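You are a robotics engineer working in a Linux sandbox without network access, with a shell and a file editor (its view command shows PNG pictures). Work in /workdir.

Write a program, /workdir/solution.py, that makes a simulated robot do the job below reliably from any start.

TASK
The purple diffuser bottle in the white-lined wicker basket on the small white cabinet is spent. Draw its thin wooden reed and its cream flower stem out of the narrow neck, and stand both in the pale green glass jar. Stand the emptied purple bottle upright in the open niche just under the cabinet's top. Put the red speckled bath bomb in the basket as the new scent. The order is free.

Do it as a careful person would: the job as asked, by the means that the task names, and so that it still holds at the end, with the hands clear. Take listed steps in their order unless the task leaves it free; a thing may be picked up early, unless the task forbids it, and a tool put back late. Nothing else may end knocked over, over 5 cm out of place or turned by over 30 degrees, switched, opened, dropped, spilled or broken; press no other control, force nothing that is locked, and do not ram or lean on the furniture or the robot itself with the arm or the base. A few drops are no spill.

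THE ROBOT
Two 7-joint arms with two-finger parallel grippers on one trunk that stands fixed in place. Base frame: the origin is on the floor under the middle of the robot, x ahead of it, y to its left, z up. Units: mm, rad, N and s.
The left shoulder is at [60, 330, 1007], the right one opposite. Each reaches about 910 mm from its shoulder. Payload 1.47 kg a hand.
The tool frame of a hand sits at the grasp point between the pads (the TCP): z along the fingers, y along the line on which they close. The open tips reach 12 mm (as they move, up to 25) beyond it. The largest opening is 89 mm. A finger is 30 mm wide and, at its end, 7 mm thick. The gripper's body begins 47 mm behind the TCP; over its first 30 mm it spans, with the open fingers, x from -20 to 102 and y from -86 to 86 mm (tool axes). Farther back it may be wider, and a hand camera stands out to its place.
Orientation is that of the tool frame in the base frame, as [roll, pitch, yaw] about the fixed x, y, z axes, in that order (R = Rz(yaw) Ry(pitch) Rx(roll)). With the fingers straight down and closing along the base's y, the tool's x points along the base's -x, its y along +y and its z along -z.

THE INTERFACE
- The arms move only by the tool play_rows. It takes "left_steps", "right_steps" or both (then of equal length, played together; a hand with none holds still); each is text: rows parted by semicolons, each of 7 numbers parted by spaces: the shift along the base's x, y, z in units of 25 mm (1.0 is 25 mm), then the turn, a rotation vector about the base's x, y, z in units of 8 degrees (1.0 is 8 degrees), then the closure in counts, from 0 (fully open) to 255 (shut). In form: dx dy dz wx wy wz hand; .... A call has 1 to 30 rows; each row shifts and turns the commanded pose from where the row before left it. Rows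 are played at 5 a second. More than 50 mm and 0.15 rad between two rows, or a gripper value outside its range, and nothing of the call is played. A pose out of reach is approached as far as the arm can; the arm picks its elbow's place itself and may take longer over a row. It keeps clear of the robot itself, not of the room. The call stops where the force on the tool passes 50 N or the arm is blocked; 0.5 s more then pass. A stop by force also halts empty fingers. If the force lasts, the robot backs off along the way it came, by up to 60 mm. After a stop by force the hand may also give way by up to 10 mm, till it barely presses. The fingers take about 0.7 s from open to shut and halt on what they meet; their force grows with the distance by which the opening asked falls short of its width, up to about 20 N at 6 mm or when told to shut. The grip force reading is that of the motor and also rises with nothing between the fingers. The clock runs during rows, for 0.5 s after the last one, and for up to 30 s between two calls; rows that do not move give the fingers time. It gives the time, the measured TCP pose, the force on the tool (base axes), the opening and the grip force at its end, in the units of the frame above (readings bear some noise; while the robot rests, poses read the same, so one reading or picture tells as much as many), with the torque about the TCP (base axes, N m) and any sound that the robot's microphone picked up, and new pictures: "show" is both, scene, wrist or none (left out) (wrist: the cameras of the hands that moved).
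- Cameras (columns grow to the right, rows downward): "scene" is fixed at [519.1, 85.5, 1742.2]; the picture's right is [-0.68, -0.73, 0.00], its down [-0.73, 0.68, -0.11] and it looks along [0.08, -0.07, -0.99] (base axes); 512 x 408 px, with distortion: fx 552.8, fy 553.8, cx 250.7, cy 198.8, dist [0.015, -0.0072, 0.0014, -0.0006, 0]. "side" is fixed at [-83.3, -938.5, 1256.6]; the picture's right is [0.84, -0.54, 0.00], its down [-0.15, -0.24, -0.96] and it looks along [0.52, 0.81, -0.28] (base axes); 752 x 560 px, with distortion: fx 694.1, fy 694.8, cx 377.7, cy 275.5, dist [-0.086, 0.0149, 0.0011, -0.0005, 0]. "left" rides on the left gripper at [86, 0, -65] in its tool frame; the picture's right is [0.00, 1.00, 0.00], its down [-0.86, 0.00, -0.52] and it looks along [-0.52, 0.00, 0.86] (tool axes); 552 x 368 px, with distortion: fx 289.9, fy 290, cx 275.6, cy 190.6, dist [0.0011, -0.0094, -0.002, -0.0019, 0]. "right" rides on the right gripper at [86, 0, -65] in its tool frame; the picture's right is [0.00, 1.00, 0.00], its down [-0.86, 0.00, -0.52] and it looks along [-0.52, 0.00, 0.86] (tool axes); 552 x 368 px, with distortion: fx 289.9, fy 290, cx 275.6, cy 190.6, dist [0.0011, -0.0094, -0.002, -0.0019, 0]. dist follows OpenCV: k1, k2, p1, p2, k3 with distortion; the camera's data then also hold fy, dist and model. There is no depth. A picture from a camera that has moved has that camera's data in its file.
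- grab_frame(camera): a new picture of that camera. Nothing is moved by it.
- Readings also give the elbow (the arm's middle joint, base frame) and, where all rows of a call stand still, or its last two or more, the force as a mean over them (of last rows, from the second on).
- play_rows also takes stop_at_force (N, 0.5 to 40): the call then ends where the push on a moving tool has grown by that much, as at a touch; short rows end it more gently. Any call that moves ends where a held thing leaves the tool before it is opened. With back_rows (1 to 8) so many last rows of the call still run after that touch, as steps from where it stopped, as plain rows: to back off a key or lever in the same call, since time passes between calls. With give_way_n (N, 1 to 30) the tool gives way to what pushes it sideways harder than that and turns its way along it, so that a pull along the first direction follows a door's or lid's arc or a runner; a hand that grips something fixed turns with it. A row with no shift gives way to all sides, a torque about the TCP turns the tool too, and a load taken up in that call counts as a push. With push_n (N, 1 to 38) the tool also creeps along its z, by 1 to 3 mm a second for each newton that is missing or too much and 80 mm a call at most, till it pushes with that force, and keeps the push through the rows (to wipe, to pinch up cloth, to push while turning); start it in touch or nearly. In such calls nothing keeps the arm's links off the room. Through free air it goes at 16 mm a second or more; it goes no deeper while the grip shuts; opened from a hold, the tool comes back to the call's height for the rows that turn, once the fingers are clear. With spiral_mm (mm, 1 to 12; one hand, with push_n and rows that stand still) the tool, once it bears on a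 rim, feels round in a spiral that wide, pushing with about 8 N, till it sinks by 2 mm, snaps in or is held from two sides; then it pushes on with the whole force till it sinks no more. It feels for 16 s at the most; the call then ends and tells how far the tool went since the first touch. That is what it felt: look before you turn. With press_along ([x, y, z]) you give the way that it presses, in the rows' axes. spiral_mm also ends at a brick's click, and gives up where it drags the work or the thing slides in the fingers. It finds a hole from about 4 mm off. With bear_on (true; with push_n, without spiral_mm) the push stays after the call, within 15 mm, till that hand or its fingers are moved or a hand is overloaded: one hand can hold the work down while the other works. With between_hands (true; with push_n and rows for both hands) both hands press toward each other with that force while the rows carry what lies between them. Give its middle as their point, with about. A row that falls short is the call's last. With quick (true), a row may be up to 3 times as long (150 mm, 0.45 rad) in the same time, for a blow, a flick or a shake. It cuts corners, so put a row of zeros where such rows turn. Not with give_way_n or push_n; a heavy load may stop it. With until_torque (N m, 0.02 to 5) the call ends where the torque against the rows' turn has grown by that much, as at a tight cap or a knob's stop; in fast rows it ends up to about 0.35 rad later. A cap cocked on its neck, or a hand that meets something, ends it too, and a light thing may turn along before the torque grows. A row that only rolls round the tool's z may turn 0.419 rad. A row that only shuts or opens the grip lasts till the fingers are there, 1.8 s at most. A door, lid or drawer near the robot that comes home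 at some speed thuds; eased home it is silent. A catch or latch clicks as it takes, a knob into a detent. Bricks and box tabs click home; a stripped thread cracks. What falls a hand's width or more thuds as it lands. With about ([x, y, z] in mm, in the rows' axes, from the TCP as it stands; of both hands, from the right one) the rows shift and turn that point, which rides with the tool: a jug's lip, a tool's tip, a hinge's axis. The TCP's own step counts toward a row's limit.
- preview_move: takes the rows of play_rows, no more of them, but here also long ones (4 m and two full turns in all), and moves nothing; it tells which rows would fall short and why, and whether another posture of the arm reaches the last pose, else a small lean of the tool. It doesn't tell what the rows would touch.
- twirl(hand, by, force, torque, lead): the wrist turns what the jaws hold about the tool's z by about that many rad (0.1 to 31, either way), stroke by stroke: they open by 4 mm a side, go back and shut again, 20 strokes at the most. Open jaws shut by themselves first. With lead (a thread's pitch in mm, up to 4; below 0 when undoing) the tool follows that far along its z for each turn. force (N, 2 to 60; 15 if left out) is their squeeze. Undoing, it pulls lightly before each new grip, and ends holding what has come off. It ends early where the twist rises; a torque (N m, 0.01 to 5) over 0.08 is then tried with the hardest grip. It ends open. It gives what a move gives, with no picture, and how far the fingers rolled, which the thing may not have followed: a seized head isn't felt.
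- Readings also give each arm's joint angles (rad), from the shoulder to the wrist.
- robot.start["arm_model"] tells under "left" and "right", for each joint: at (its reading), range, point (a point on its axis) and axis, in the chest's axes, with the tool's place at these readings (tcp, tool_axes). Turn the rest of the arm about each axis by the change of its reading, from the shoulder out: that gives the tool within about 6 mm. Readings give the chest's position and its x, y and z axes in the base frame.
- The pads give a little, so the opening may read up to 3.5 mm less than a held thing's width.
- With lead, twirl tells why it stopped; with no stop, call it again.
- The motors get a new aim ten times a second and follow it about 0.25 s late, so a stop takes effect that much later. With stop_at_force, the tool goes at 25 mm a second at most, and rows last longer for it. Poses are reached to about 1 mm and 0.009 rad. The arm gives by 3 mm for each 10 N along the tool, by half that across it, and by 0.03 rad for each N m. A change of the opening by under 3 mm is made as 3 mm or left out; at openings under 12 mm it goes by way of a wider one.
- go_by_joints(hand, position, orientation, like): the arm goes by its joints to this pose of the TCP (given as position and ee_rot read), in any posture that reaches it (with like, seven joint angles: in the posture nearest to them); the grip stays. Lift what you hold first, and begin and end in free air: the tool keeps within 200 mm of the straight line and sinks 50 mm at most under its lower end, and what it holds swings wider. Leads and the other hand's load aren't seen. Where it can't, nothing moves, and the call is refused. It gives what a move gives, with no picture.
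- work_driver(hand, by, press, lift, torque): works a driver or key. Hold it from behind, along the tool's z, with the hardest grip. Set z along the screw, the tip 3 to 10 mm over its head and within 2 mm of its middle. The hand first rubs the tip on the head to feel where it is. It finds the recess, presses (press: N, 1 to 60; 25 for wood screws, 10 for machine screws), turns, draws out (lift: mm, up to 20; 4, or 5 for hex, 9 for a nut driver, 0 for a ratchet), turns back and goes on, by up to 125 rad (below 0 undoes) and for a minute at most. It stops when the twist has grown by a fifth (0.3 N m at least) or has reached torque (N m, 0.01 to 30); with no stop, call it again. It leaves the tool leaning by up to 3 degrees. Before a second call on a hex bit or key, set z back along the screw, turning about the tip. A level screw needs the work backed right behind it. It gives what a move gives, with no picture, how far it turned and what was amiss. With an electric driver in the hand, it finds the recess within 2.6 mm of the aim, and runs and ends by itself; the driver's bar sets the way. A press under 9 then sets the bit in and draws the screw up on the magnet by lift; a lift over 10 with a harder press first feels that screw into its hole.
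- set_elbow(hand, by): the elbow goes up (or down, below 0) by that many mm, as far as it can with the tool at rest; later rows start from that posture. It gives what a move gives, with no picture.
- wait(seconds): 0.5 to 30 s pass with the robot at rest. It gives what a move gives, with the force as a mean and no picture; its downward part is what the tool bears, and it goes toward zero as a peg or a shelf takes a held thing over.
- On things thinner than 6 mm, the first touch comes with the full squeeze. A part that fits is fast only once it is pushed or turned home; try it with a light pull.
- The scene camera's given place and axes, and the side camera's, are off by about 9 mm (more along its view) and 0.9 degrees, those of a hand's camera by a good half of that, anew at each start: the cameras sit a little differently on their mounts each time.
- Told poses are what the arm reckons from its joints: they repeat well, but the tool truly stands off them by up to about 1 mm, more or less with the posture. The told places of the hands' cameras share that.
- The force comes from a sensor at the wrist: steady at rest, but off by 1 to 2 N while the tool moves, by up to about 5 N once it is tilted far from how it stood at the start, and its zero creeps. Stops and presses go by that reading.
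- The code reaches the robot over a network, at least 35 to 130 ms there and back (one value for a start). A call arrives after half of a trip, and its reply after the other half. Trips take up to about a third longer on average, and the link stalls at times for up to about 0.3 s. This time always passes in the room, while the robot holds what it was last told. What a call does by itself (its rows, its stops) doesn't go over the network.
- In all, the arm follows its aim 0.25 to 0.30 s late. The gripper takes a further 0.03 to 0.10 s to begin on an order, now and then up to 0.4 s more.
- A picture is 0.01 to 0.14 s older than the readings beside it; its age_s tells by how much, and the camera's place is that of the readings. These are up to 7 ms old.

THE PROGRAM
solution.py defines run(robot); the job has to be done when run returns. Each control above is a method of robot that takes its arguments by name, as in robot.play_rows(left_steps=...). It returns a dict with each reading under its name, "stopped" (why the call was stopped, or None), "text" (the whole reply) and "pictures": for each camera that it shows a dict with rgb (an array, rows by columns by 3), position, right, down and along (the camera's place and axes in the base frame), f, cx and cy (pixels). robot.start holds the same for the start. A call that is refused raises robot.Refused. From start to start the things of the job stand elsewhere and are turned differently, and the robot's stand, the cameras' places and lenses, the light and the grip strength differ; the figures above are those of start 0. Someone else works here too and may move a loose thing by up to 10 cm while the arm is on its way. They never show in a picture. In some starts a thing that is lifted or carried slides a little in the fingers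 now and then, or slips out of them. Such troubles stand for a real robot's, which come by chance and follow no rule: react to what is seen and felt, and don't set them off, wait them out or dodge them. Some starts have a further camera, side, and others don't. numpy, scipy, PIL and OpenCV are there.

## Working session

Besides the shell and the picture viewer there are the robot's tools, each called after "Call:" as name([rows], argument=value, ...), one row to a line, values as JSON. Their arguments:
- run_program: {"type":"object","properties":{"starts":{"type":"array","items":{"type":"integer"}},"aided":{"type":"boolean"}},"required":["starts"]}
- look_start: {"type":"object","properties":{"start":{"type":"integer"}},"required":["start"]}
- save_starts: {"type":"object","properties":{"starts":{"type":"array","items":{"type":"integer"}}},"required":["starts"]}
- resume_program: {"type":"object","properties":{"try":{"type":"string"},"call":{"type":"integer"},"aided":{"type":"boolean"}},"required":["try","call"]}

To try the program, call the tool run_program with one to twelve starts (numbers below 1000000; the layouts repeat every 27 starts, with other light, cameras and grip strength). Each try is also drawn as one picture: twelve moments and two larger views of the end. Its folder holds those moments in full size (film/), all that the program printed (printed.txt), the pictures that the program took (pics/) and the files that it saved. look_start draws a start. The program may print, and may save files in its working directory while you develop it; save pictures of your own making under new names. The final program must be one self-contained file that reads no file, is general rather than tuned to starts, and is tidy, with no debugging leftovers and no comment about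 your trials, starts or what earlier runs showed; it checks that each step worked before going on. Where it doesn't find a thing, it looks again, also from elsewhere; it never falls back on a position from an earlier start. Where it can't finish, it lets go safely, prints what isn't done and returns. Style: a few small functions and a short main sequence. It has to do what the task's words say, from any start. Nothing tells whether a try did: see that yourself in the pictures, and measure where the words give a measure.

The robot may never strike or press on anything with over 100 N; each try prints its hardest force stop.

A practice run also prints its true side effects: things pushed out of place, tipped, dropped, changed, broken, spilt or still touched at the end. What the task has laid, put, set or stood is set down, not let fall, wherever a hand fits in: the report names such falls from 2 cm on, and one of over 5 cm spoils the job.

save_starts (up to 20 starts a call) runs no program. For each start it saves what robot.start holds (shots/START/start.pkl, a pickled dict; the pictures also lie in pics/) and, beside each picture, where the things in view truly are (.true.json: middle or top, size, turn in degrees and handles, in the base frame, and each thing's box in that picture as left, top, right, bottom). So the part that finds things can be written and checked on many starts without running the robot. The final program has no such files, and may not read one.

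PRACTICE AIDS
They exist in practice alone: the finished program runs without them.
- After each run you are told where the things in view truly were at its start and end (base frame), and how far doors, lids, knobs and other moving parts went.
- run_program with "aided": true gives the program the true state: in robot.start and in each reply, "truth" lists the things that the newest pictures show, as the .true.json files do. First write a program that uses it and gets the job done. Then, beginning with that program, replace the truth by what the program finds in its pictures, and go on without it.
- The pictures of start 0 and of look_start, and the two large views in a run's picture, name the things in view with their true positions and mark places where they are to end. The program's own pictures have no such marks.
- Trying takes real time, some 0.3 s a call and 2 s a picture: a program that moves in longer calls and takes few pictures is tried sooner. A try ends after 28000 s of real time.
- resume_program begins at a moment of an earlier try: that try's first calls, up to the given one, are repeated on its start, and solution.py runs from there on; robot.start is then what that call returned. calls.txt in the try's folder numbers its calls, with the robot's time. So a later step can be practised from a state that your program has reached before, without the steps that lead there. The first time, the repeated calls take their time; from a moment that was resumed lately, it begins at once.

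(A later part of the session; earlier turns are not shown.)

Call:
run_program(starts=[54,55,56,58,59,62,63,96], aided=true)

```text
start 54: the program ran to its end; ended at 306 s after 170 calls; force stops 0; side effects: none; picture: runs/014_start54/film.png
truly, at the start (base frame, mm): diffuser reed middle [729.0, 76.0, 908.0], turned 25.0 degrees; cutting jar top [654.0, -29.0, 786.0], turned -105.0 degrees; diffuser flower middle [721.0, 73.0, 889.0], turned -20.0 degrees; reed diffuser bottle middle [725.0, 84.0, 841.0], turned -20.0 degrees; side cabinet niche top [690.0, 45.0, 560.0], turned -90.0 degrees; bath bomb middle [742.0, -117.0, 810.0], turned 85.0 degrees; wicker basket top [685.0, 124.0, 787.0], turned 0.0 degrees; patterned tin middle [675.0, 139.0, 829.0], turned -12.0 degrees; wicker basket middle [685.0, 124.0, 826.0], turned 3.0 degrees; hair band middle [508.0, 595.0, 850.0], its own corners [[475.0, 593.0, 750.0], [517.0, 590.0, 746.0], [537.0, 608.0, 780.0], [492.0, 606.0, 775.0]], 11% lying open
truly, at the end (base frame, mm): diffuser reed middle [634.0, 4.0, 883.0], turned 31.0 degrees; cutting jar top [653.0, -29.0, 786.0], turned -105.0 degrees; diffuser flower middle [623.0, -30.0, 865.0], turned -50.0 degrees; reed diffuser bottle middle [649.0, 34.0, 614.0], turned -58.0 degrees; side cabinet niche top [690.0, 45.0, 560.0], turned -90.0 degrees; bath bomb middle [706.0, 90.0, 817.0], turned 149.0 degrees; wicker basket top [685.0, 122.0, 787.0], turned 0.0 degrees; patterned tin middle [675.0, 139.0, 829.0], turned -11.0 degrees; wicker basket middle [685.0, 122.0, 826.0], turned 3.0 degrees; toothbrush middle [765.0, -331.0, 900.0], turned -59.0 degrees; cutting jar middle [653.0, -29.0, 820.0], turned -105.0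 degrees; tongue cleaner middle [777.0, -320.0, 913.0], turned 1.0 degrees; toothbrush middle [757.0, -369.0, 899.0], turned -23.0 degrees; toothbrush middle [775.0, -369.0, 898.0], turned 29.0 degrees; toothbrush holder middle [752.0, -345.0, 849.0], turned 0.0 degrees; basin tap lever middle [700.0, -498.0, 921.0], turned to -0.0 degrees (shut 0.0, open 25.0)
truly, parts that move: basin tap lever turns from 0 (shut) to 25 (open) degrees: -0 at the start, -0 to -0 on the way, -0 at the end; tap head turns from -40 (shut) to 40 (open) degrees: -0 at the start, -0 to -0 on the way, -0 at the end; side cabinet door turns from 0 (shut) to 105 (open) degrees: 0 at the start, 0 to 0 on the way, 0 at the end

start 55: the program ran to its end; ended at 310 s after 207 calls; force stops 0; side effects: none; picture: runs/014_start55/film.png
truly, at the start (base frame, mm): diffuser reed middle [729.0, 154.0, 908.0], turned 25.0 degrees; cutting jar top [611.0, -43.0, 786.0], turned 92.0 degrees; diffuser flower middle [721.0, 151.0, 889.0], turned -20.0 degrees; reed diffuser bottle middle [725.0, 162.0, 841.0], turned -20.0 degrees; side cabinet niche top [690.0, 95.0, 560.0], turned -90.0 degrees; bath bomb middle [740.0, -39.0, 810.0], turned 79.0 degrees; wicker basket top [685.0, 202.0, 787.0], turned 0.0 degrees; patterned tin middle [675.0, 217.0, 829.0], turned -12.0 degrees; cutting jar middle [611.0, -43.0, 820.0], turned 92.0 degrees
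truly, at the end (base frame, mm): diffuser reed middle [596.0, -6.0, 883.0], turned 35.0 degrees; cutting jar top [620.0, -37.0, 786.0], turned 89.0 degrees; diffuser flower middle [591.0, -47.0, 866.0], turned -42.0 degrees; reed diffuser bottle middle [649.0, 85.0, 614.0], turned -83.0 degrees; side cabinet niche top [690.0, 95.0, 560.0], turned -90.0 degrees; bath bomb middle [684.0, 135.0, 816.0], turned -162.0 degrees; wicker basket top [687.0, 202.0, 787.0], turned 1.0 degrees; patterned tin middle [676.0, 217.0, 829.0], turned -10.0 degrees; toothbrush middle [765.0, -281.0, 900.0], turned -59.0 degrees; toothbrush middle [757.0, -319.0, 899.0], turned -23.0 degrees; tongue cleaner middle [777.0, -270.0, 913.0], turned 1.0 degrees; toothbrush middle [775.0, -319.0, 898.0], turned 29.0 degrees; wicker basket middle [687.0, 202.0, 826.0], turned 4.0 degrees; basin tap lever middle [700.0, -448.0, 921.0], turned to -0.0 degrees (shut 0.0, open 25.0); cutting jar middle [620.0, -37.0, 820.0], turned 89.0 degrees; toothbrush holder middle [752.0, -295.0, 849.0], turned 0.0 degrees
truly, parts that move: basin tap lever turns from 0 (shut) to 25 (open) degrees: -0 at the start, -0 to -0 on the way, -0 at the end; tap head turns from -40 (shut) to 40 (open) degrees: -0 at the start, -0 to -0 on the way, -0 at the end; pop-up plug slides from 0 (shut) to 11 (open) mm: -0 at the start, -0 to -0 on the way, -0 at the end; side cabinet door turns from 0 (shut) to 105 (open) degrees: 0 at the start, 0 to 0 on the way, 0 at the end

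start 56: the program ran to its end; ended at 586 s after 286 calls; force stops 6, the hardest at 135 N; side effects: reed diffuser tipped; reed diffuser was dropped, not set down; reed diffuser bottle was let fall 17 cm into its place; picture: runs/014_start56/film.png
truly, at the start (base frame, mm): diffuser reed middle [829.0, 75.0, 908.0], turned 25.0 degrees; cutting jar top [722.0, -87.0, 786.0], turned 81.0 degrees; diffuser flower middle [821.0, 72.0, 889.0], turned -20.0 degrees; reed diffuser bottle middle [825.0, 83.0, 841.0], turned -20.0 degrees; side cabinet niche top [790.0, 45.0, 560.0], turned -90.0 degrees; bath bomb middle [806.0, -109.0, 810.0], turned 4.0 degrees; wicker basket top [785.0, 123.0, 787.0], turned 0.0 degrees
truly, at the end (base frame, mm): diffuser reed middle [703.0, -54.0, 883.0], turned 9.0 degrees; cutting jar top [721.0, -88.0, 786.0], turned 82.0 degrees; diffuser flower middle [691.0, -93.0, 865.0], turned -72.0 degrees; reed diffuser bottle middle [861.0, -49.0, 803.0], turned -139.0 degrees; side cabinet niche top [790.0, 45.0, 560.0], turned -90.0 degrees; bath bomb middle [816.0, 91.0, 815.0], turned -155.0 degrees; wicker basket top [801.0, 131.0, 787.0], turned 12.0 degrees; cutting jar middle [721.0, -88.0, 820.0], turned 82.0 degrees; patterned tin middle [787.0, 142.0, 829.0], turned 6.0 degrees; wicker basket middle [801.0, 131.0, 826.0], turned 15.0 degrees; toothbrush middle [865.0, -331.0, 900.0], turned -59.0 degrees; toothbrush middle [857.0, -369.0, 899.0], turned -23.0 degrees; tongue cleaner middle [877.0, -320.0, 913.0], turned 1.0 degrees; toothbrush middle [875.0, -369.0, 898.0], turned 29.0 degrees; toothbrush holder middle [852.0, -345.0, 849.0], turned 0.0 degrees; basin tap lever middle [800.0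, -498.0, 921.0], turned to -0.0 degrees (shut 0.0, open 25.0)
truly, parts that move: basin tap lever turns from 0 (shut) to 25 (open) degrees: -0 at the start, -0 to -0 on the way, -0 at the end; tap head turns from -40 (shut) to 40 (open) degrees: -0 at the start, -0 to -0 on the way, -0 at the end; side cabinet door turns from 0 (shut) to 105 (open) degrees: 0 at the start, 0 to 0 on the way, 0 at the end

start 58: the program ran to its end; ended at 303 s after 199 calls; force stops 0; side effects: reed diffuser tipped; reed diffuser was dropped, not set down; reed diffuser bottle was let fall 8 cm into its place; picture: runs/014_start58/film.png
truly, at the start (base frame, mm): diffuser reed middle [729.0, 54.0, 908.0], turned 25.0 degrees; cutting jar top [651.0, -54.0, 786.0], turned -66.0 degrees; diffuser flower middle [721.0, 51.0, 889.0], turned -20.0 degrees; reed diffuser bottle middle [725.0, 62.0, 841.0], turned -20.0 degrees; side cabinet niche top [690.0, -5.0, 560.0], turned -90.0 degrees; bath bomb middle [744.0, -107.0, 810.0], turned 123.0 degrees; wicker basket top [685.0, 102.0, 787.0], turned 0.0 degrees; cutting jar middle [651.0, -54.0, 820.0], turned -66.0 degrees
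truly, at the end (base frame, mm): diffuser reed middle [635.0, -18.0, 882.0], turned 27.0 degrees; cutting jar top [651.0, -54.0, 786.0], turned -66.0 degrees; diffuser flower middle [621.0, -54.0, 867.0], turned -35.0 degrees; reed diffuser bottle middle [676.0, 63.0, 807.0], turned 60.0 degrees; side cabinet niche top [690.0, -5.0, 560.0], turned -90.0 degrees; bath bomb middle [699.0, 154.0, 816.0], turned -153.0 degrees; wicker basket top [684.0, 101.0, 787.0], turned -1.0 degrees; patterned tin middle [674.0, 115.0, 829.0], turned -15.0 degrees; wicker basket middle [684.0, 101.0, 826.0], turned 2.0 degrees; toothbrush middle [765.0, -381.0, 900.0], turned -59.0 degrees; tongue cleaner middle [777.0, -370.0, 913.0], turned 1.0 degrees; toothbrush middle [757.0, -419.0, 899.0], turned -23.0 degrees; cutting jar middle [651.0, -54.0, 820.0], turned -66.0 degrees; toothbrush middle [775.0, -419.0, 898.0], turned 29.0 degrees; toothbrush holder middle [752.0, -395.0, 849.0], turned 0.0 degrees
truly, parts that move: basin tap lever turns from 0 (shut) to 25 (open) degrees: -0 at the start, -0 to -0 on the way, -0 at the end

start 59: the program ran to its end; ended at 271 s after 175 calls; force stops 0; side effects: none; picture: runs/014_start59/film.png
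truly, at the start (base frame, mm): diffuser reed middle [779.0, 20.0, 908.0], turned 25.0 degrees; cutting jar top [668.0, -125.0, 786.0], turned 0.0 degrees; diffuser flower middle [771.0, 17.0, 889.0], turned -20.0 degrees; reed diffuser bottle middle [775.0, 28.0, 841.0], turned -20.0 degrees; side cabinet niche top [740.0, 45.0, 560.0], turned -90.0 degrees; bath bomb middle [777.0, -95.0, 810.0], turned 9.0 degrees; wicker basket top [735.0, 68.0, 787.0], turned 0.0 degrees
truly, at the end (base frame, mm): diffuser reed middle [643.0, -96.0, 883.0], turned 54.0 degrees; cutting jar top [668.0, -125.0, 786.0], turned 0.0 degrees; diffuser flower middle [637.0, -126.0, 866.0], turned -58.0 degrees; reed diffuser bottle middle [694.0, 29.0, 614.0], turned -72.0 degrees; bath bomb middle [766.0, 4.0, 816.0], turned 13.0 degrees; wicker basket top [736.0, 68.0, 787.0], turned 0.0 degrees; cutting jar middle [668.0, -125.0, 820.0], turned 0.0 degrees; patterned tin middle [725.0, 83.0, 829.0], turned -12.0 degrees; toothbrush middle [815.0, -331.0, 900.0], turned -59.0 degrees; toothbrush middle [807.0, -369.0, 899.0], turned -23.0 degrees; wicker basket middle [736.0, 68.0, 826.0], turned 3.0 degrees; tongue cleaner middle [827.0, -320.0, 913.0], turned 1.0 degrees; toothbrush middle [825.0, -369.0, 898.0], turned 29.0 degrees; toothbrush holder middle [802.0, -345.0, 849.0], turned 0.0 degrees; basin tap lever middle [750.0, -498.0, 921.0], turned to -0.0 degrees (shut 0.0, open 25.0)
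truly, parts that move: basin tap lever turns from 0 (shut) to 25 (open) degrees: -0 at the start, -0 to -0 on the way, -0 at the end; tap head turns from -40 (shut) to 40 (open) degrees: -0 at the start, -0 to -0 on the way, -0 at the end; pop-up plug slides from 0 (shut) to 11 (open) mm: -0 at the start, -0 to -0 on the way, -0 at the end; side cabinet door turns from 0 (shut) to 105 (open) degrees: 0 at the start, 0 to 0 on the way, 0 at the end

start 62: the program ran to its end; ended at 427 s after 255 calls; force stops 4, the hardest at 64 N; side effects: reed diffuser tipped; bath bomb g4 on the floor; reed diffuser was dropped, not set down; reed diffuser bottle was let fall 10 cm into its place; picture: runs/014_start62/film.png
truly, at the start (base frame, mm): diffuser reed middle [779.0, 67.0, 908.0], turned 25.0 degrees; cutting jar top [760.0, -162.0, 786.0], turned 6.0 degrees; diffuser flower middle [771.0, 64.0, 889.0], turned -20.0 degrees; reed diffuser bottle middle [775.0, 75.0, 841.0], turned -20.0 degrees; side cabinet niche top [740.0, -5.0, 560.0], turned -90.0 degrees; bath bomb middle [666.0, -69.0, 810.0], turned 162.0 degrees; patterned tin middle [725.0, 130.0, 829.0], turned -12.0 degrees; hair band middle [558.0, 545.0, 850.0], its own corners [[525.0, 543.0, 750.0], [567.0, 540.0, 746.0], [587.0, 558.0, 780.0], [542.0, 556.0, 775.0]], 11% lying open; wicker basket middle [735.0, 115.0, 826.0], turned 3.0 degrees
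truly, at the end (base frame, mm): diffuser reed middle [771.0, -125.0, 884.0], turned 6.0 degrees; cutting jar top [760.0, -162.0, 786.0], turned 7.0 degrees; diffuser flower middle [737.0, -182.0, 865.0], turned -29.0 degrees; reed diffuser bottle middle [711.0, 96.0, 807.0], turned -115.0 degrees; side cabinet niche top [740.0, -5.0, 560.0], turned -90.0 degrees; bath bomb middle [106.0, 300.0, 29.0], turned 90.0 degrees; wicker basket top [734.0, 115.0, 787.0], turned 0.0 degrees; patterned tin middle [725.0, 135.0, 829.0], turned -6.0 degrees; wicker basket middle [734.0, 115.0, 826.0], turned 3.0 degrees; cutting jar middle [760.0, -162.0, 820.0], turned 7.0 degrees; toothbrush middle [815.0, -381.0, 900.0], turned -59.0 degrees; tongue cleaner middle [827.0, -370.0, 913.0], turned 1.0 degrees; toothbrush middle [807.0, -419.0, 899.0], turned -23.0 degrees; toothbrush middle [825.0, -419.0, 898.0], turned 29.0 degrees; sweatshirt middle [669.0, 618.0, 988.0], its own corners (two of the hem, then the upper outer ends) [[558.0, 748.0, 580.0], [788.0, 485.0, 691.0], [808.0, 703.0, 1278.0], [692.0, 803.0, 1269.0]], the middle of its top edge [738.0, 738.0, 1278.0], 25% lying open
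truly, parts that move: basin tap lever turns from 0 (shut) to 25 (open) degrees: -0 at the start, -0 to -0 on the way, -0 at the end; tap head turns from -40 (shut) to 40 (open) degrees: -0 at the start, -0 to -0 on the way, -0 at the end; pop-up plug slides from 0 (shut) to 11 (open) mm: -0 at the start, -0 to -0 on the way, -0 at the end

start 63: the program ran to its end; ended at 270 s after 198 calls; force stops 0; side effects: none; picture: runs/014_start63/film.png
truly, at the start (base frame, mm): diffuser reed middle [779.0, 68.0, 908.0], turned 25.0 degrees; cutting jar top [688.0, -55.0, 786.0], turned -92.0 degrees; diffuser flower middle [771.0, 65.0, 889.0], turned -20.0 degrees; reed diffuser bottle middle [775.0, 76.0, 841.0], turned -20.0 degrees; side cabinet niche top [740.0, 45.0, 560.0], turned -90.0 degrees; bath bomb middle [791.0, -101.0, 810.0], turned 179.0 degrees
truly, at the end (base frame, mm): diffuser reed middle [673.0, -19.0, 883.0], turned 25.0 degrees; cutting jar top [688.0, -55.0, 786.0], turned -92.0 degrees; diffuser flower middle [660.0, -46.0, 867.0], turned -60.0 degrees; reed diffuser bottle middle [697.0, 33.0, 614.0], turned -52.0 degrees; side cabinet niche top [740.0, 45.0, 560.0], turned -90.0 degrees; bath bomb middle [745.0, 73.0, 816.0], turned -131.0 degrees; patterned tin middle [725.0, 131.0, 829.0], turned -11.0 degrees; cutting jar middle [688.0, -55.0, 820.0], turned -92.0 degrees; wicker basket middle [735.0, 116.0, 826.0], turned 3.0 degrees; toothbrush middle [815.0, -331.0, 900.0], turned -59.0 degrees; toothbrush middle [807.0, -369.0, 899.0], turned -23.0 degrees; tongue cleaner middle [827.0, -320.0, 913.0], turned 1.0 degrees; toothbrush middle [825.0, -369.0, 898.0], turned 29.0 degrees; toothbrush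 holder middle [802.0, -345.0, 849.0], turned 0.0 degrees; basin tap lever middle [750.0, -498.0, 921.0], turned to -0.0 degrees (shut 0.0, open 25.0)
truly, parts that move: basin tap lever turns from 0 (shut) to 25 (open) degrees: -0 at the start, -0 to -0 on the way, -0 at the end; tap head turns from -40 (shut) to 40 (open) degrees: -0 at the start, -0 to -0 on the way, -0 at the end; side cabinet door turns from 0 (shut) to 105 (open) degrees: 0 at the start, 0 to 0 on the way, 0 at the end

start 96: the program ran to its end; ended at 342 s after 192 calls; force stops 0; side effects: none; picture: runs/014_start96/film.png
truly, at the start (base frame, mm): diffuser reed middle [629.0, 67.0, 908.0], turned 25.0 degrees; cutting jar top [527.0, -52.0, 786.0], turned 23.0 degrees; diffuser flower middle [621.0, 64.0, 889.0], turned -20.0 degrees; reed diffuser bottle middle [625.0, 75.0, 841.0], turned -20.0 degrees; side cabinet niche top [590.0, 95.0, 560.0], turned -90.0 degrees; bath bomb middle [640.0, -70.0, 810.0], turned 0.0 degrees; wicker basket top [585.0, 115.0, 787.0], turned 0.0 degrees; cutting jar middle [527.0, -52.0, 820.0], turned 23.0 degrees; toothbrush middle [665.0, -281.0, 900.0], turned -59.0 degrees; tongue cleaner middle [677.0, -270.0, 913.0], turned 1.0 degrees; toothbrush middle [657.0, -319.0, 899.0], turned -23.0 degrees; toothbrush middle [675.0, -319.0, 898.0], turned 29.0 degrees; patterned tin middle [575.0, 130.0, 829.0], turned -12.0 degrees; toothbrush holder middle [652.0, -295.0, 849.0], turned 0.0 degrees; wicker basket middle [585.0, 115.0, 826.0], turned 3.0 degrees; basin tap lever middle [600.0, -448.0, 921.0], turned to -0.0 degrees (shut 0.0, open 25.0)
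truly, at the end (base frame, mm): diffuser reed middle [514.0, -15.0, 883.0], turned 22.0 degrees; cutting jar top [527.0, -52.0, 786.0], turned 23.0 degrees; diffuser flower middle [498.0, -65.0, 866.0], turned -72.0 degrees; reed diffuser bottle middle [540.0, 83.0, 614.0], turned -63.0 degrees; side cabinet niche top [590.0, 95.0, 560.0], turned -90.0 degrees; bath bomb middle [583.0, 80.0, 815.0], turned -56.0 degrees; wicker basket top [587.0, 115.0, 787.0], turned 0.0 degrees; cutting jar middle [527.0, -52.0, 820.0], turned 23.0 degrees; toothbrush middle [665.0, -281.0, 900.0], turned -59.0 degrees; patterned tin middle [576.0, 130.0, 829.0], turned -12.0 degrees; tongue cleaner middle [677.0, -270.0, 913.0], turned 1.0 degrees; toothbrush middle [657.0, -319.0, 899.0], turned -23.0 degrees; toothbrush middle [675.0, -319.0, 898.0], turned 29.0 degrees; wicker basket middle [587.0, 115.0, 826.0], turned 3.0 degrees; toothbrush holder middle [652.0, -295.0, 849.0], turned 0.0 degrees; basin tap lever middle [600.0, -448.0, 921.0], turned to -0.0 degrees (shut 0.0, open 25.0)
truly, parts that move: basin tap lever turns from 0 (shut) to 25 (open) degrees: -0 at the start, -0 to -0 on the way, -0 at the end; tap head turns from -40 (shut) to 40 (open) degrees: -0 at the start, -0 to -0 on the way, -0 at the end; side cabinet door turns from 0 (shut) to 105 (open) degrees: 0 at the start, 0 to 0 on the way, 0 at the end
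```

```bash
cd /workdir; for s in 54 55 59 63 96; do echo == $s; sed -n '/PRACTICE DROP/,$p' runs/014_start$s/trace.txt | grep -E '!!|lip plan|tipped|held bottle|take .* bottle|done' | grep -v 'put_bomb: bomb \[' | cut -c1-150 | head -14; done
```

```text
== 54
t130 !! TROUBLE fetch_bottle PRACTICE DROP
t142    lip plan [ 6.  6.  5. -3.]
t157    take left bottle w 32.5 [ 2 -1  0]
t173    #24 held bottle [ 2 -1  0] -> [0 1 2] tilt 0/ 0
t178    take right bottle w 41.5 [1 0 2]
t188 !! put_bottle: bottle slid [15. -0. -3.]->[16.  2. -2.] at [521.  74. 960.] tilt 4
t220 !! swing off right [-44.   9.  17.   1.  52.  -5. -39.] [ 1.  0. -0.]
t266 !! put_bomb: bomb slid [-1. -0. 11.]->[ 2. -1. 10.] at [647. 162. 951.] tilt 32
t267 !! put_bomb: bomb slid [ 2. -1. 10.]->[-0.  1. 11.] at [692.  92. 919.] tilt 32
t269 !! put_bomb: bomb slid [-0.  1. 11.]->[ 1. -1. 11.] at [704.  84. 854.] tilt 32
t306 All done.
== 55
t131 !! TROUBLE fetch_bottle PRACTICE DROP
t146    lip plan [ 7.  7.  5. -3.]
t155    take left bottle w 33.2 [ 0  1 -1]
t175    #28 held bottle [ 2 -1 -1] -> [-1  1  1] tilt 1/ 0
t179    take right bottle w 43.1 [-1  0  1]
t182 !! put_bottle: bottle slid [16. -5. -3.]->[16. -2. -2.] at [ 498.    4. 1075.] tilt 0
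t310 All done.
== 59
t129 !! TROUBLE fetch_bottle PRACTICE DROP
t140    lip plan [ 7.  7.  4. -5.]
t149    take left bottle w 33.5 [3 0 0]
t159 !! swing off right [  3.  -2.   9.   2.  42.  -0. -33.] [-0. -0. -0.]
t162    #24 held bottle [ 1 -1 -2] -> [ 0  1 -1] tilt 1/ 1
t166    take right bottle w 43.5 [ 1  0 -1]
t174 !! put_bottle: bottle slid [17. -3. -6.]->[16.  0. -4.] at [ 458.  -38. 1098.] tilt 1
t270 All done.
== 63
== 96
t142 !! TROUBLE fetch_bottle PRACTICE DROP
t152    lip plan [ 7.  6.  5. -3.]
t162    take left bottle w 33.7 [0 2 0]
t178    #24 held bottle [ 1  0 -1] -> [ 0  1 -1] tilt 2/ 1
t182    take right bottle w 43.3 [0 2 0]
t321 !! put_bomb: bomb slid [-2. -0.  7.]->[-2. -1.  5.] at [ 565.   15. 1036.] tilt 6
t324 !! put_bomb: bomb slid [-2. -1.  5.]->[-2. -0.  2.] at [586.  68. 921.] tilt 13
t342 All done.
```

```bash
cd /workdir; for s in 56 58 62; do echo == $s; sed -n '/PRACTICE DROP/,$p' runs/014_start$s/trace.txt | grep -E '!!|plan|tipped|held b|take |done|TEXT' | grep -v 'put_bomb: bomb \[' | cut -c1-150 | awk '!seen[substr($0,5)]++' | head -48; done
```

```text
== 56
t115 !! TROUBLE fetch_bottle PRACTICE DROP
t125    lip plan [  6.   6.   3.  -5. -14.]
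t136    take left bottle w 33.5 [0 1 0]
t152 !! put_bottle: bottle slid [-35.  -0.  42.]->[-178.   19.  304.] at [846. -61. 805.] tilt 89
t152 !! swing off left [-13.  17.   9. -11.  -9.  -9.   6.] [ 56.  12. -38.]
t152    TEXT put_bottle stopped (left hand): the held thing left the tool; the commanded pose is now the measured one
t152 !! TROUBLE put_bottle the bottle slipped out of the left hand
t153 !! back_off: bottle [846. -61. 805.]->[861. -49. 803.] yaw -139.0 tilt 92
t159    tipped [-7 -3 14] 0.81 tilt 74 az 137 [  69. -178.  817.]
t162    lip plan [-11.]
t184 !! refused left [ -61.  -64.  113.  215. -108.   96. -139.] [ 520.  162. 1207.] -> [-110.  -77.  169.  211. -148.  122. -172.] [ 553.  124. 1169.
t192 !! fetch_bottle: basket [785. 123. 826.]->[789. 126. 826.] yaw 2.0 tilt None
t192 !! fetch_bottle: tin [775. 138. 829.]->[778. 140. 829.] yaw -10.0 tilt 0
t192 !! swing off left [ 24.  14. -14.  30.  18.  -1.   9.] [-49.  -2.  39.]
t192    TEXT fetch_bottle stops so far: 1, the hardest at 80 N
t192    TEXT fetch_bottle stopped (left hand): the force on the tool passed its limit at 80 N (the readings are from after the stop); the commanded po
t192 !! TROUBLE fetch_bottle the left arm did not get to its posture: stopped (left hand): the force on the tool passed its limit at 80 N (the reading
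t194    TEXT back_off stops so far: 1, the hardest at 80 N
t204    TEXT survey stops so far: 1, the hardest at 80 N
t204    tipped [-8 -7 21] 0.59 tilt 62 az 143 [  68. -178.  824.]
t206    lip plan [-11. -11. -19. -40. -64. -86. -89.]
t252 !! fetch_bottle: basket [789. 126. 826.]->[801. 131. 826.] yaw 12.0 tilt None
t252 !! fetch_bottle: tin [778. 140. 829.]->[787. 142. 829.] yaw 2.0 tilt 0
t252 !! swing off left [ 16. -12.  -6.  23.   3.   4.   1.] [-35. -18.  49.]
t252    TEXT fetch_bottle stops so far: 2, the hardest at 83 N
t252    TEXT fetch_bottle stopped (left hand): the force on the tool passed its limit at 83 N (the readings are from after the stop); the commanded po
t252 !! TROUBLE fetch_bottle the left arm did not get to its posture: stopped (left hand): the force on the tool passed its limit at 83 N (the reading
t262    TEXT back_off stops so far: 2, the hardest at 83 N
t275    TEXT survey stops so far: 2, the hardest at 83 N
t275    tipped [-6 -3 13] 0.81 tilt 74 az 136 [  66. -177.  816.]
t278    TEXT fetch_bomb stops so far: 2, the hardest at 83 N
t279    plan right 70 [8. 7. 3. 2.]
t302    take right bomb w 58.9 [ 1 -3  1]
t304    plan right 66 [-5. -5. -5. -6.]
t304    plan left 66 [ 1. -2. -3. -4.]
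t317    TEXT put_bomb stops so far: 2, the hardest at 83 N
t331    #31 held bomb [0 0 1] -> [ 1  0 -1] tilt 45/ 47
t336    take left bomb w 59.2 [ 0  1 -1]
t365    tipped [-7 -3 14] 0.81 tilt 74 az 136 [  54. -183.  817.]
t406 !! refused left [  89.   62.  -18.  222. -196.  150. -214.] [592. 167. 876.] -> [ 100.   83.  -17.  217. -245.  188. -245.] [562.  -2. 893.]
t411 !! swing off left [ 14. -21.  -4.  31.  11.   7.   4.] [-49.  -6.  47.]
t411    TEXT fetch_bottle stops so far: 3, the hardest at 83 N
t411    TEXT fetch_bottle stopped (left hand): the force on the tool passed its limit at 64 N (the readings are from after the stop); the commanded po
t411 !! TROUBLE fetch_bottle the left arm did not get to its posture: stopped (left hand): the force on the tool passed its limit at 64 N (the reading
t413    TEXT back_off stops so far: 3, the hardest at 83 N
t425    TEXT survey stops so far: 3, the hardest at 83 N
t425    tipped [-8 -3 17] 0.70 tilt 68 az 135 [  52. -182.  820.]
t428    lip plan [-11. -12. -21.]
== 58
t124 !! TROUBLE fetch_bottle PRACTICE DROP
t132    tipped [-2  2 11] 0.66 tilt 79 az 145 [ -9. -34. 818.]
t135    lip plan []
t135 !! TROUBLE fetch_bottle the left arm finds no way
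t138    tipped [-3  2 12] 0.66 tilt 78 az 145 [ -8. -33. 819.]
t144    tipped [-2  2 10] 0.66 tilt 79 az 144 [ -7. -33. 817.]
t149    tipped [ 5  1 -2] 0.65 tilt 93 az 145 [ -0. -35. 805.]
t154    plan right 70 [6. 6. 4. 3.]
t168    take right bomb w 59.0 [-2 -3  1]
t170    plan right 66 [-6. -7. -8. -8.]
t170    plan left 66 [ 2.  1. -3. -4.]
t189    #30 held bomb [-1 -3  0] -> [ 1 -1 -2] tilt 18/ 18
t194    take left bomb w 59.0 [ 0 -1 -2]
t223    tipped [-18  11  33] 0.64 tilt 21 az -51 [-23. -24. 840.]
t225    lip plan [6. 6. 6. 6. 6. 0.]
t231    tipped [ 13 -10  28] 0.75 tilt 46 az 153 [  8. -45. 835.]
t231 !! TROUBLE fetch_bottle the bottle has been moved
t238    tipped [2 0 4] 0.65 tilt 87 az 145 [ -4. -36. 811.]
t241    lip plan [  2.  -3.  -7. -15.]
t247    tipped [ 0  4 18] 0.72 tilt 68 az -30 [ -6. -32. 825.]
t256    tipped [2 1 2] 0.66 tilt 89 az 146 [ -3. -35. 809.]
t259    lip plan [  1.  -4. -11.]
t270    tipped [0 0 3] 0.76 tilt 88 az -35 [ -6. -35. 810.]
t280    tipped [4 1 2] 0.66 tilt 89 az 146 [ -2. -35. 809.]
t282    lip plan [  1.  -3. -10.]
t294    tipped [-1 -1  1] 0.75 tilt 90 az -36 [ -6. -37. 808.]
t303    tipped [-18  12  33] 0.64 tilt 21 az -54 [-23. -24. 840.]
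t303 Not done: the bottle is not seen in the niche
== 62
t131 !! TROUBLE fetch_bottle PRACTICE DROP
t141    lip plan [  5.   4.  -6. -16.]
t152    tipped [ 3  4 -3] 0.72 tilt 93 az -22 [-19. -14. 805.]
t152 !! TROUBLE fetch_bottle the bottle has been moved
t167    tipped [-13  -3  28] 0.75 tilt 46 az -45 [-36. -21. 836.]
t175    lip plan [  4.   4.  -6. -16.]
t183    tipped [ 4  2 -3] 0.74 tilt 93 az 155 [-19. -15. 805.]
t193    plan right 70 [14. 14. 13. 13.]
t207    take right bomb w 59.6 [1 1 1]
t209    plan right 66 [-4. -4. -4. -5.]
t209    plan left 66 [-2. -4. -4. -6.]
t209 !! TROUBLE put_bomb the right arm finds no way
t228    plan right 66 [-4. -5. -5. -5.]
t228    plan left 66 [-1. -2. -6. -7.]
t247 !! put_bomb: bomb slid [-1.  0.  5.]->[-3.  0.  7.] at [ 519. -162. 1118.] tilt 62
t250    #35 held bomb [-1 -1  4] -> [ 1  2 -1] tilt 74/ 64
t254    take left bomb w 58.5 [ 1  3 -1]
t265 !! put_bomb: bomb slid [-3.  2.  9.]->[-6.  2. 10.] at [673.   5. 955.] tilt 137
t268 !! put_bomb: bottle [711.  97. 808.]->[711.  94. 809.] yaw -109.0 tilt 89
t268 !! force put_bomb left [-3. -2.  9.]
t268 !! TROUBLE put_bomb the left hand did not arrive: it fell short
t270 !! back_off: bottle [711.  94. 809.]->[711.  96. 807.] yaw -115.0 tilt 92
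t270 !! TROUBLE back_off the left hand did not arrive: it fell short
t277 !! survey: bomb slid [-6.  2. 10.]->[-9.  2. 12.] at [ 525.  154. 1166.] tilt 144
t278 !! survey: bomb slid [-9.  2. 12.]->[-16.   2.  13.] at [ 523.  155. 1100.] tilt 142
t281    plan left 66 [ 0. -0. -4. -7.]
t299 !! put_bomb: bottle [711.  96. 807.]->[711.  94. 809.] yaw -111.0 tilt 90
t299 !! force put_bomb left [-4. -1. 11.]
t307    plan left 66 [-3. -4. -4. -5.]
t307 !! TROUBLE put_bomb the left arm finds no way
t334 !! set_aside: bomb slid [-16.   2.  13.]->[-19.   2.  14.] at [ 663. -138.  949.] tilt 11
t336    TEXT set_aside stops so far: 1, the hardest at 58 N
t336    TEXT set_aside stopped in row 6 (left hand): the force on the tool passed its limit at 58 N (the readings are from after the stop); the comman
t336 !! TROUBLE set_aside the left hand did not arrive: stopped in row 6 (left hand): the force on the tool passed its limit at 58 N (the readings are
t337    TEXT back_off stops so far: 1, the hardest at 58 N
t347 !! set_aside: bomb slid [-19.   2.  14.]->[-23.   1.  17.] at [ 462.  157. 1092.] tilt 140
t356    TEXT set_aside stops so far: 2, the hardest at 63 N
t356    TEXT set_aside stopped in row 6 (left hand): the force on the tool passed its limit at 63 N (the readings are from after the stop); the comman
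t356 !! TROUBLE set_aside the left hand did not arrive: stopped in row 6 (left hand): the force on the tool passed its limit at 63 N (the readings are
t357    TEXT back_off stops so far: 2, the hardest at 63 N
t376 !! set_aside: bomb slid [-23.   1.  17.]->[-26.   2.  17.] at [ 692.   39. 1092.] tilt 66
t379    TEXT set_aside stops so far: 3, the hardest at 63 N
t379    TEXT set_aside stopped in row 6 (left hand): the force on the tool passed its limit at 61 N (the readings are from after the stop); the comman
t379 !! TROUBLE set_aside the left hand did not arrive: stopped in row 6 (left hand): the force on the tool passed its limit at 61 N (the readings are
t380    TEXT back_off stops so far: 3, the hardest at 63 N
t385 !! back_off: bomb slid [-26.   2.  17.]->[-29.   1.  17.] at [ 602.  190. 1084.] tilt 172
t402    TEXT set_aside stops so far: 4, the hardest at 64 N
t402    TEXT set_aside stopped in row 6 (left hand): the force on the tool passed its limit at 64 N (the readings are from after the stop); the comman
```

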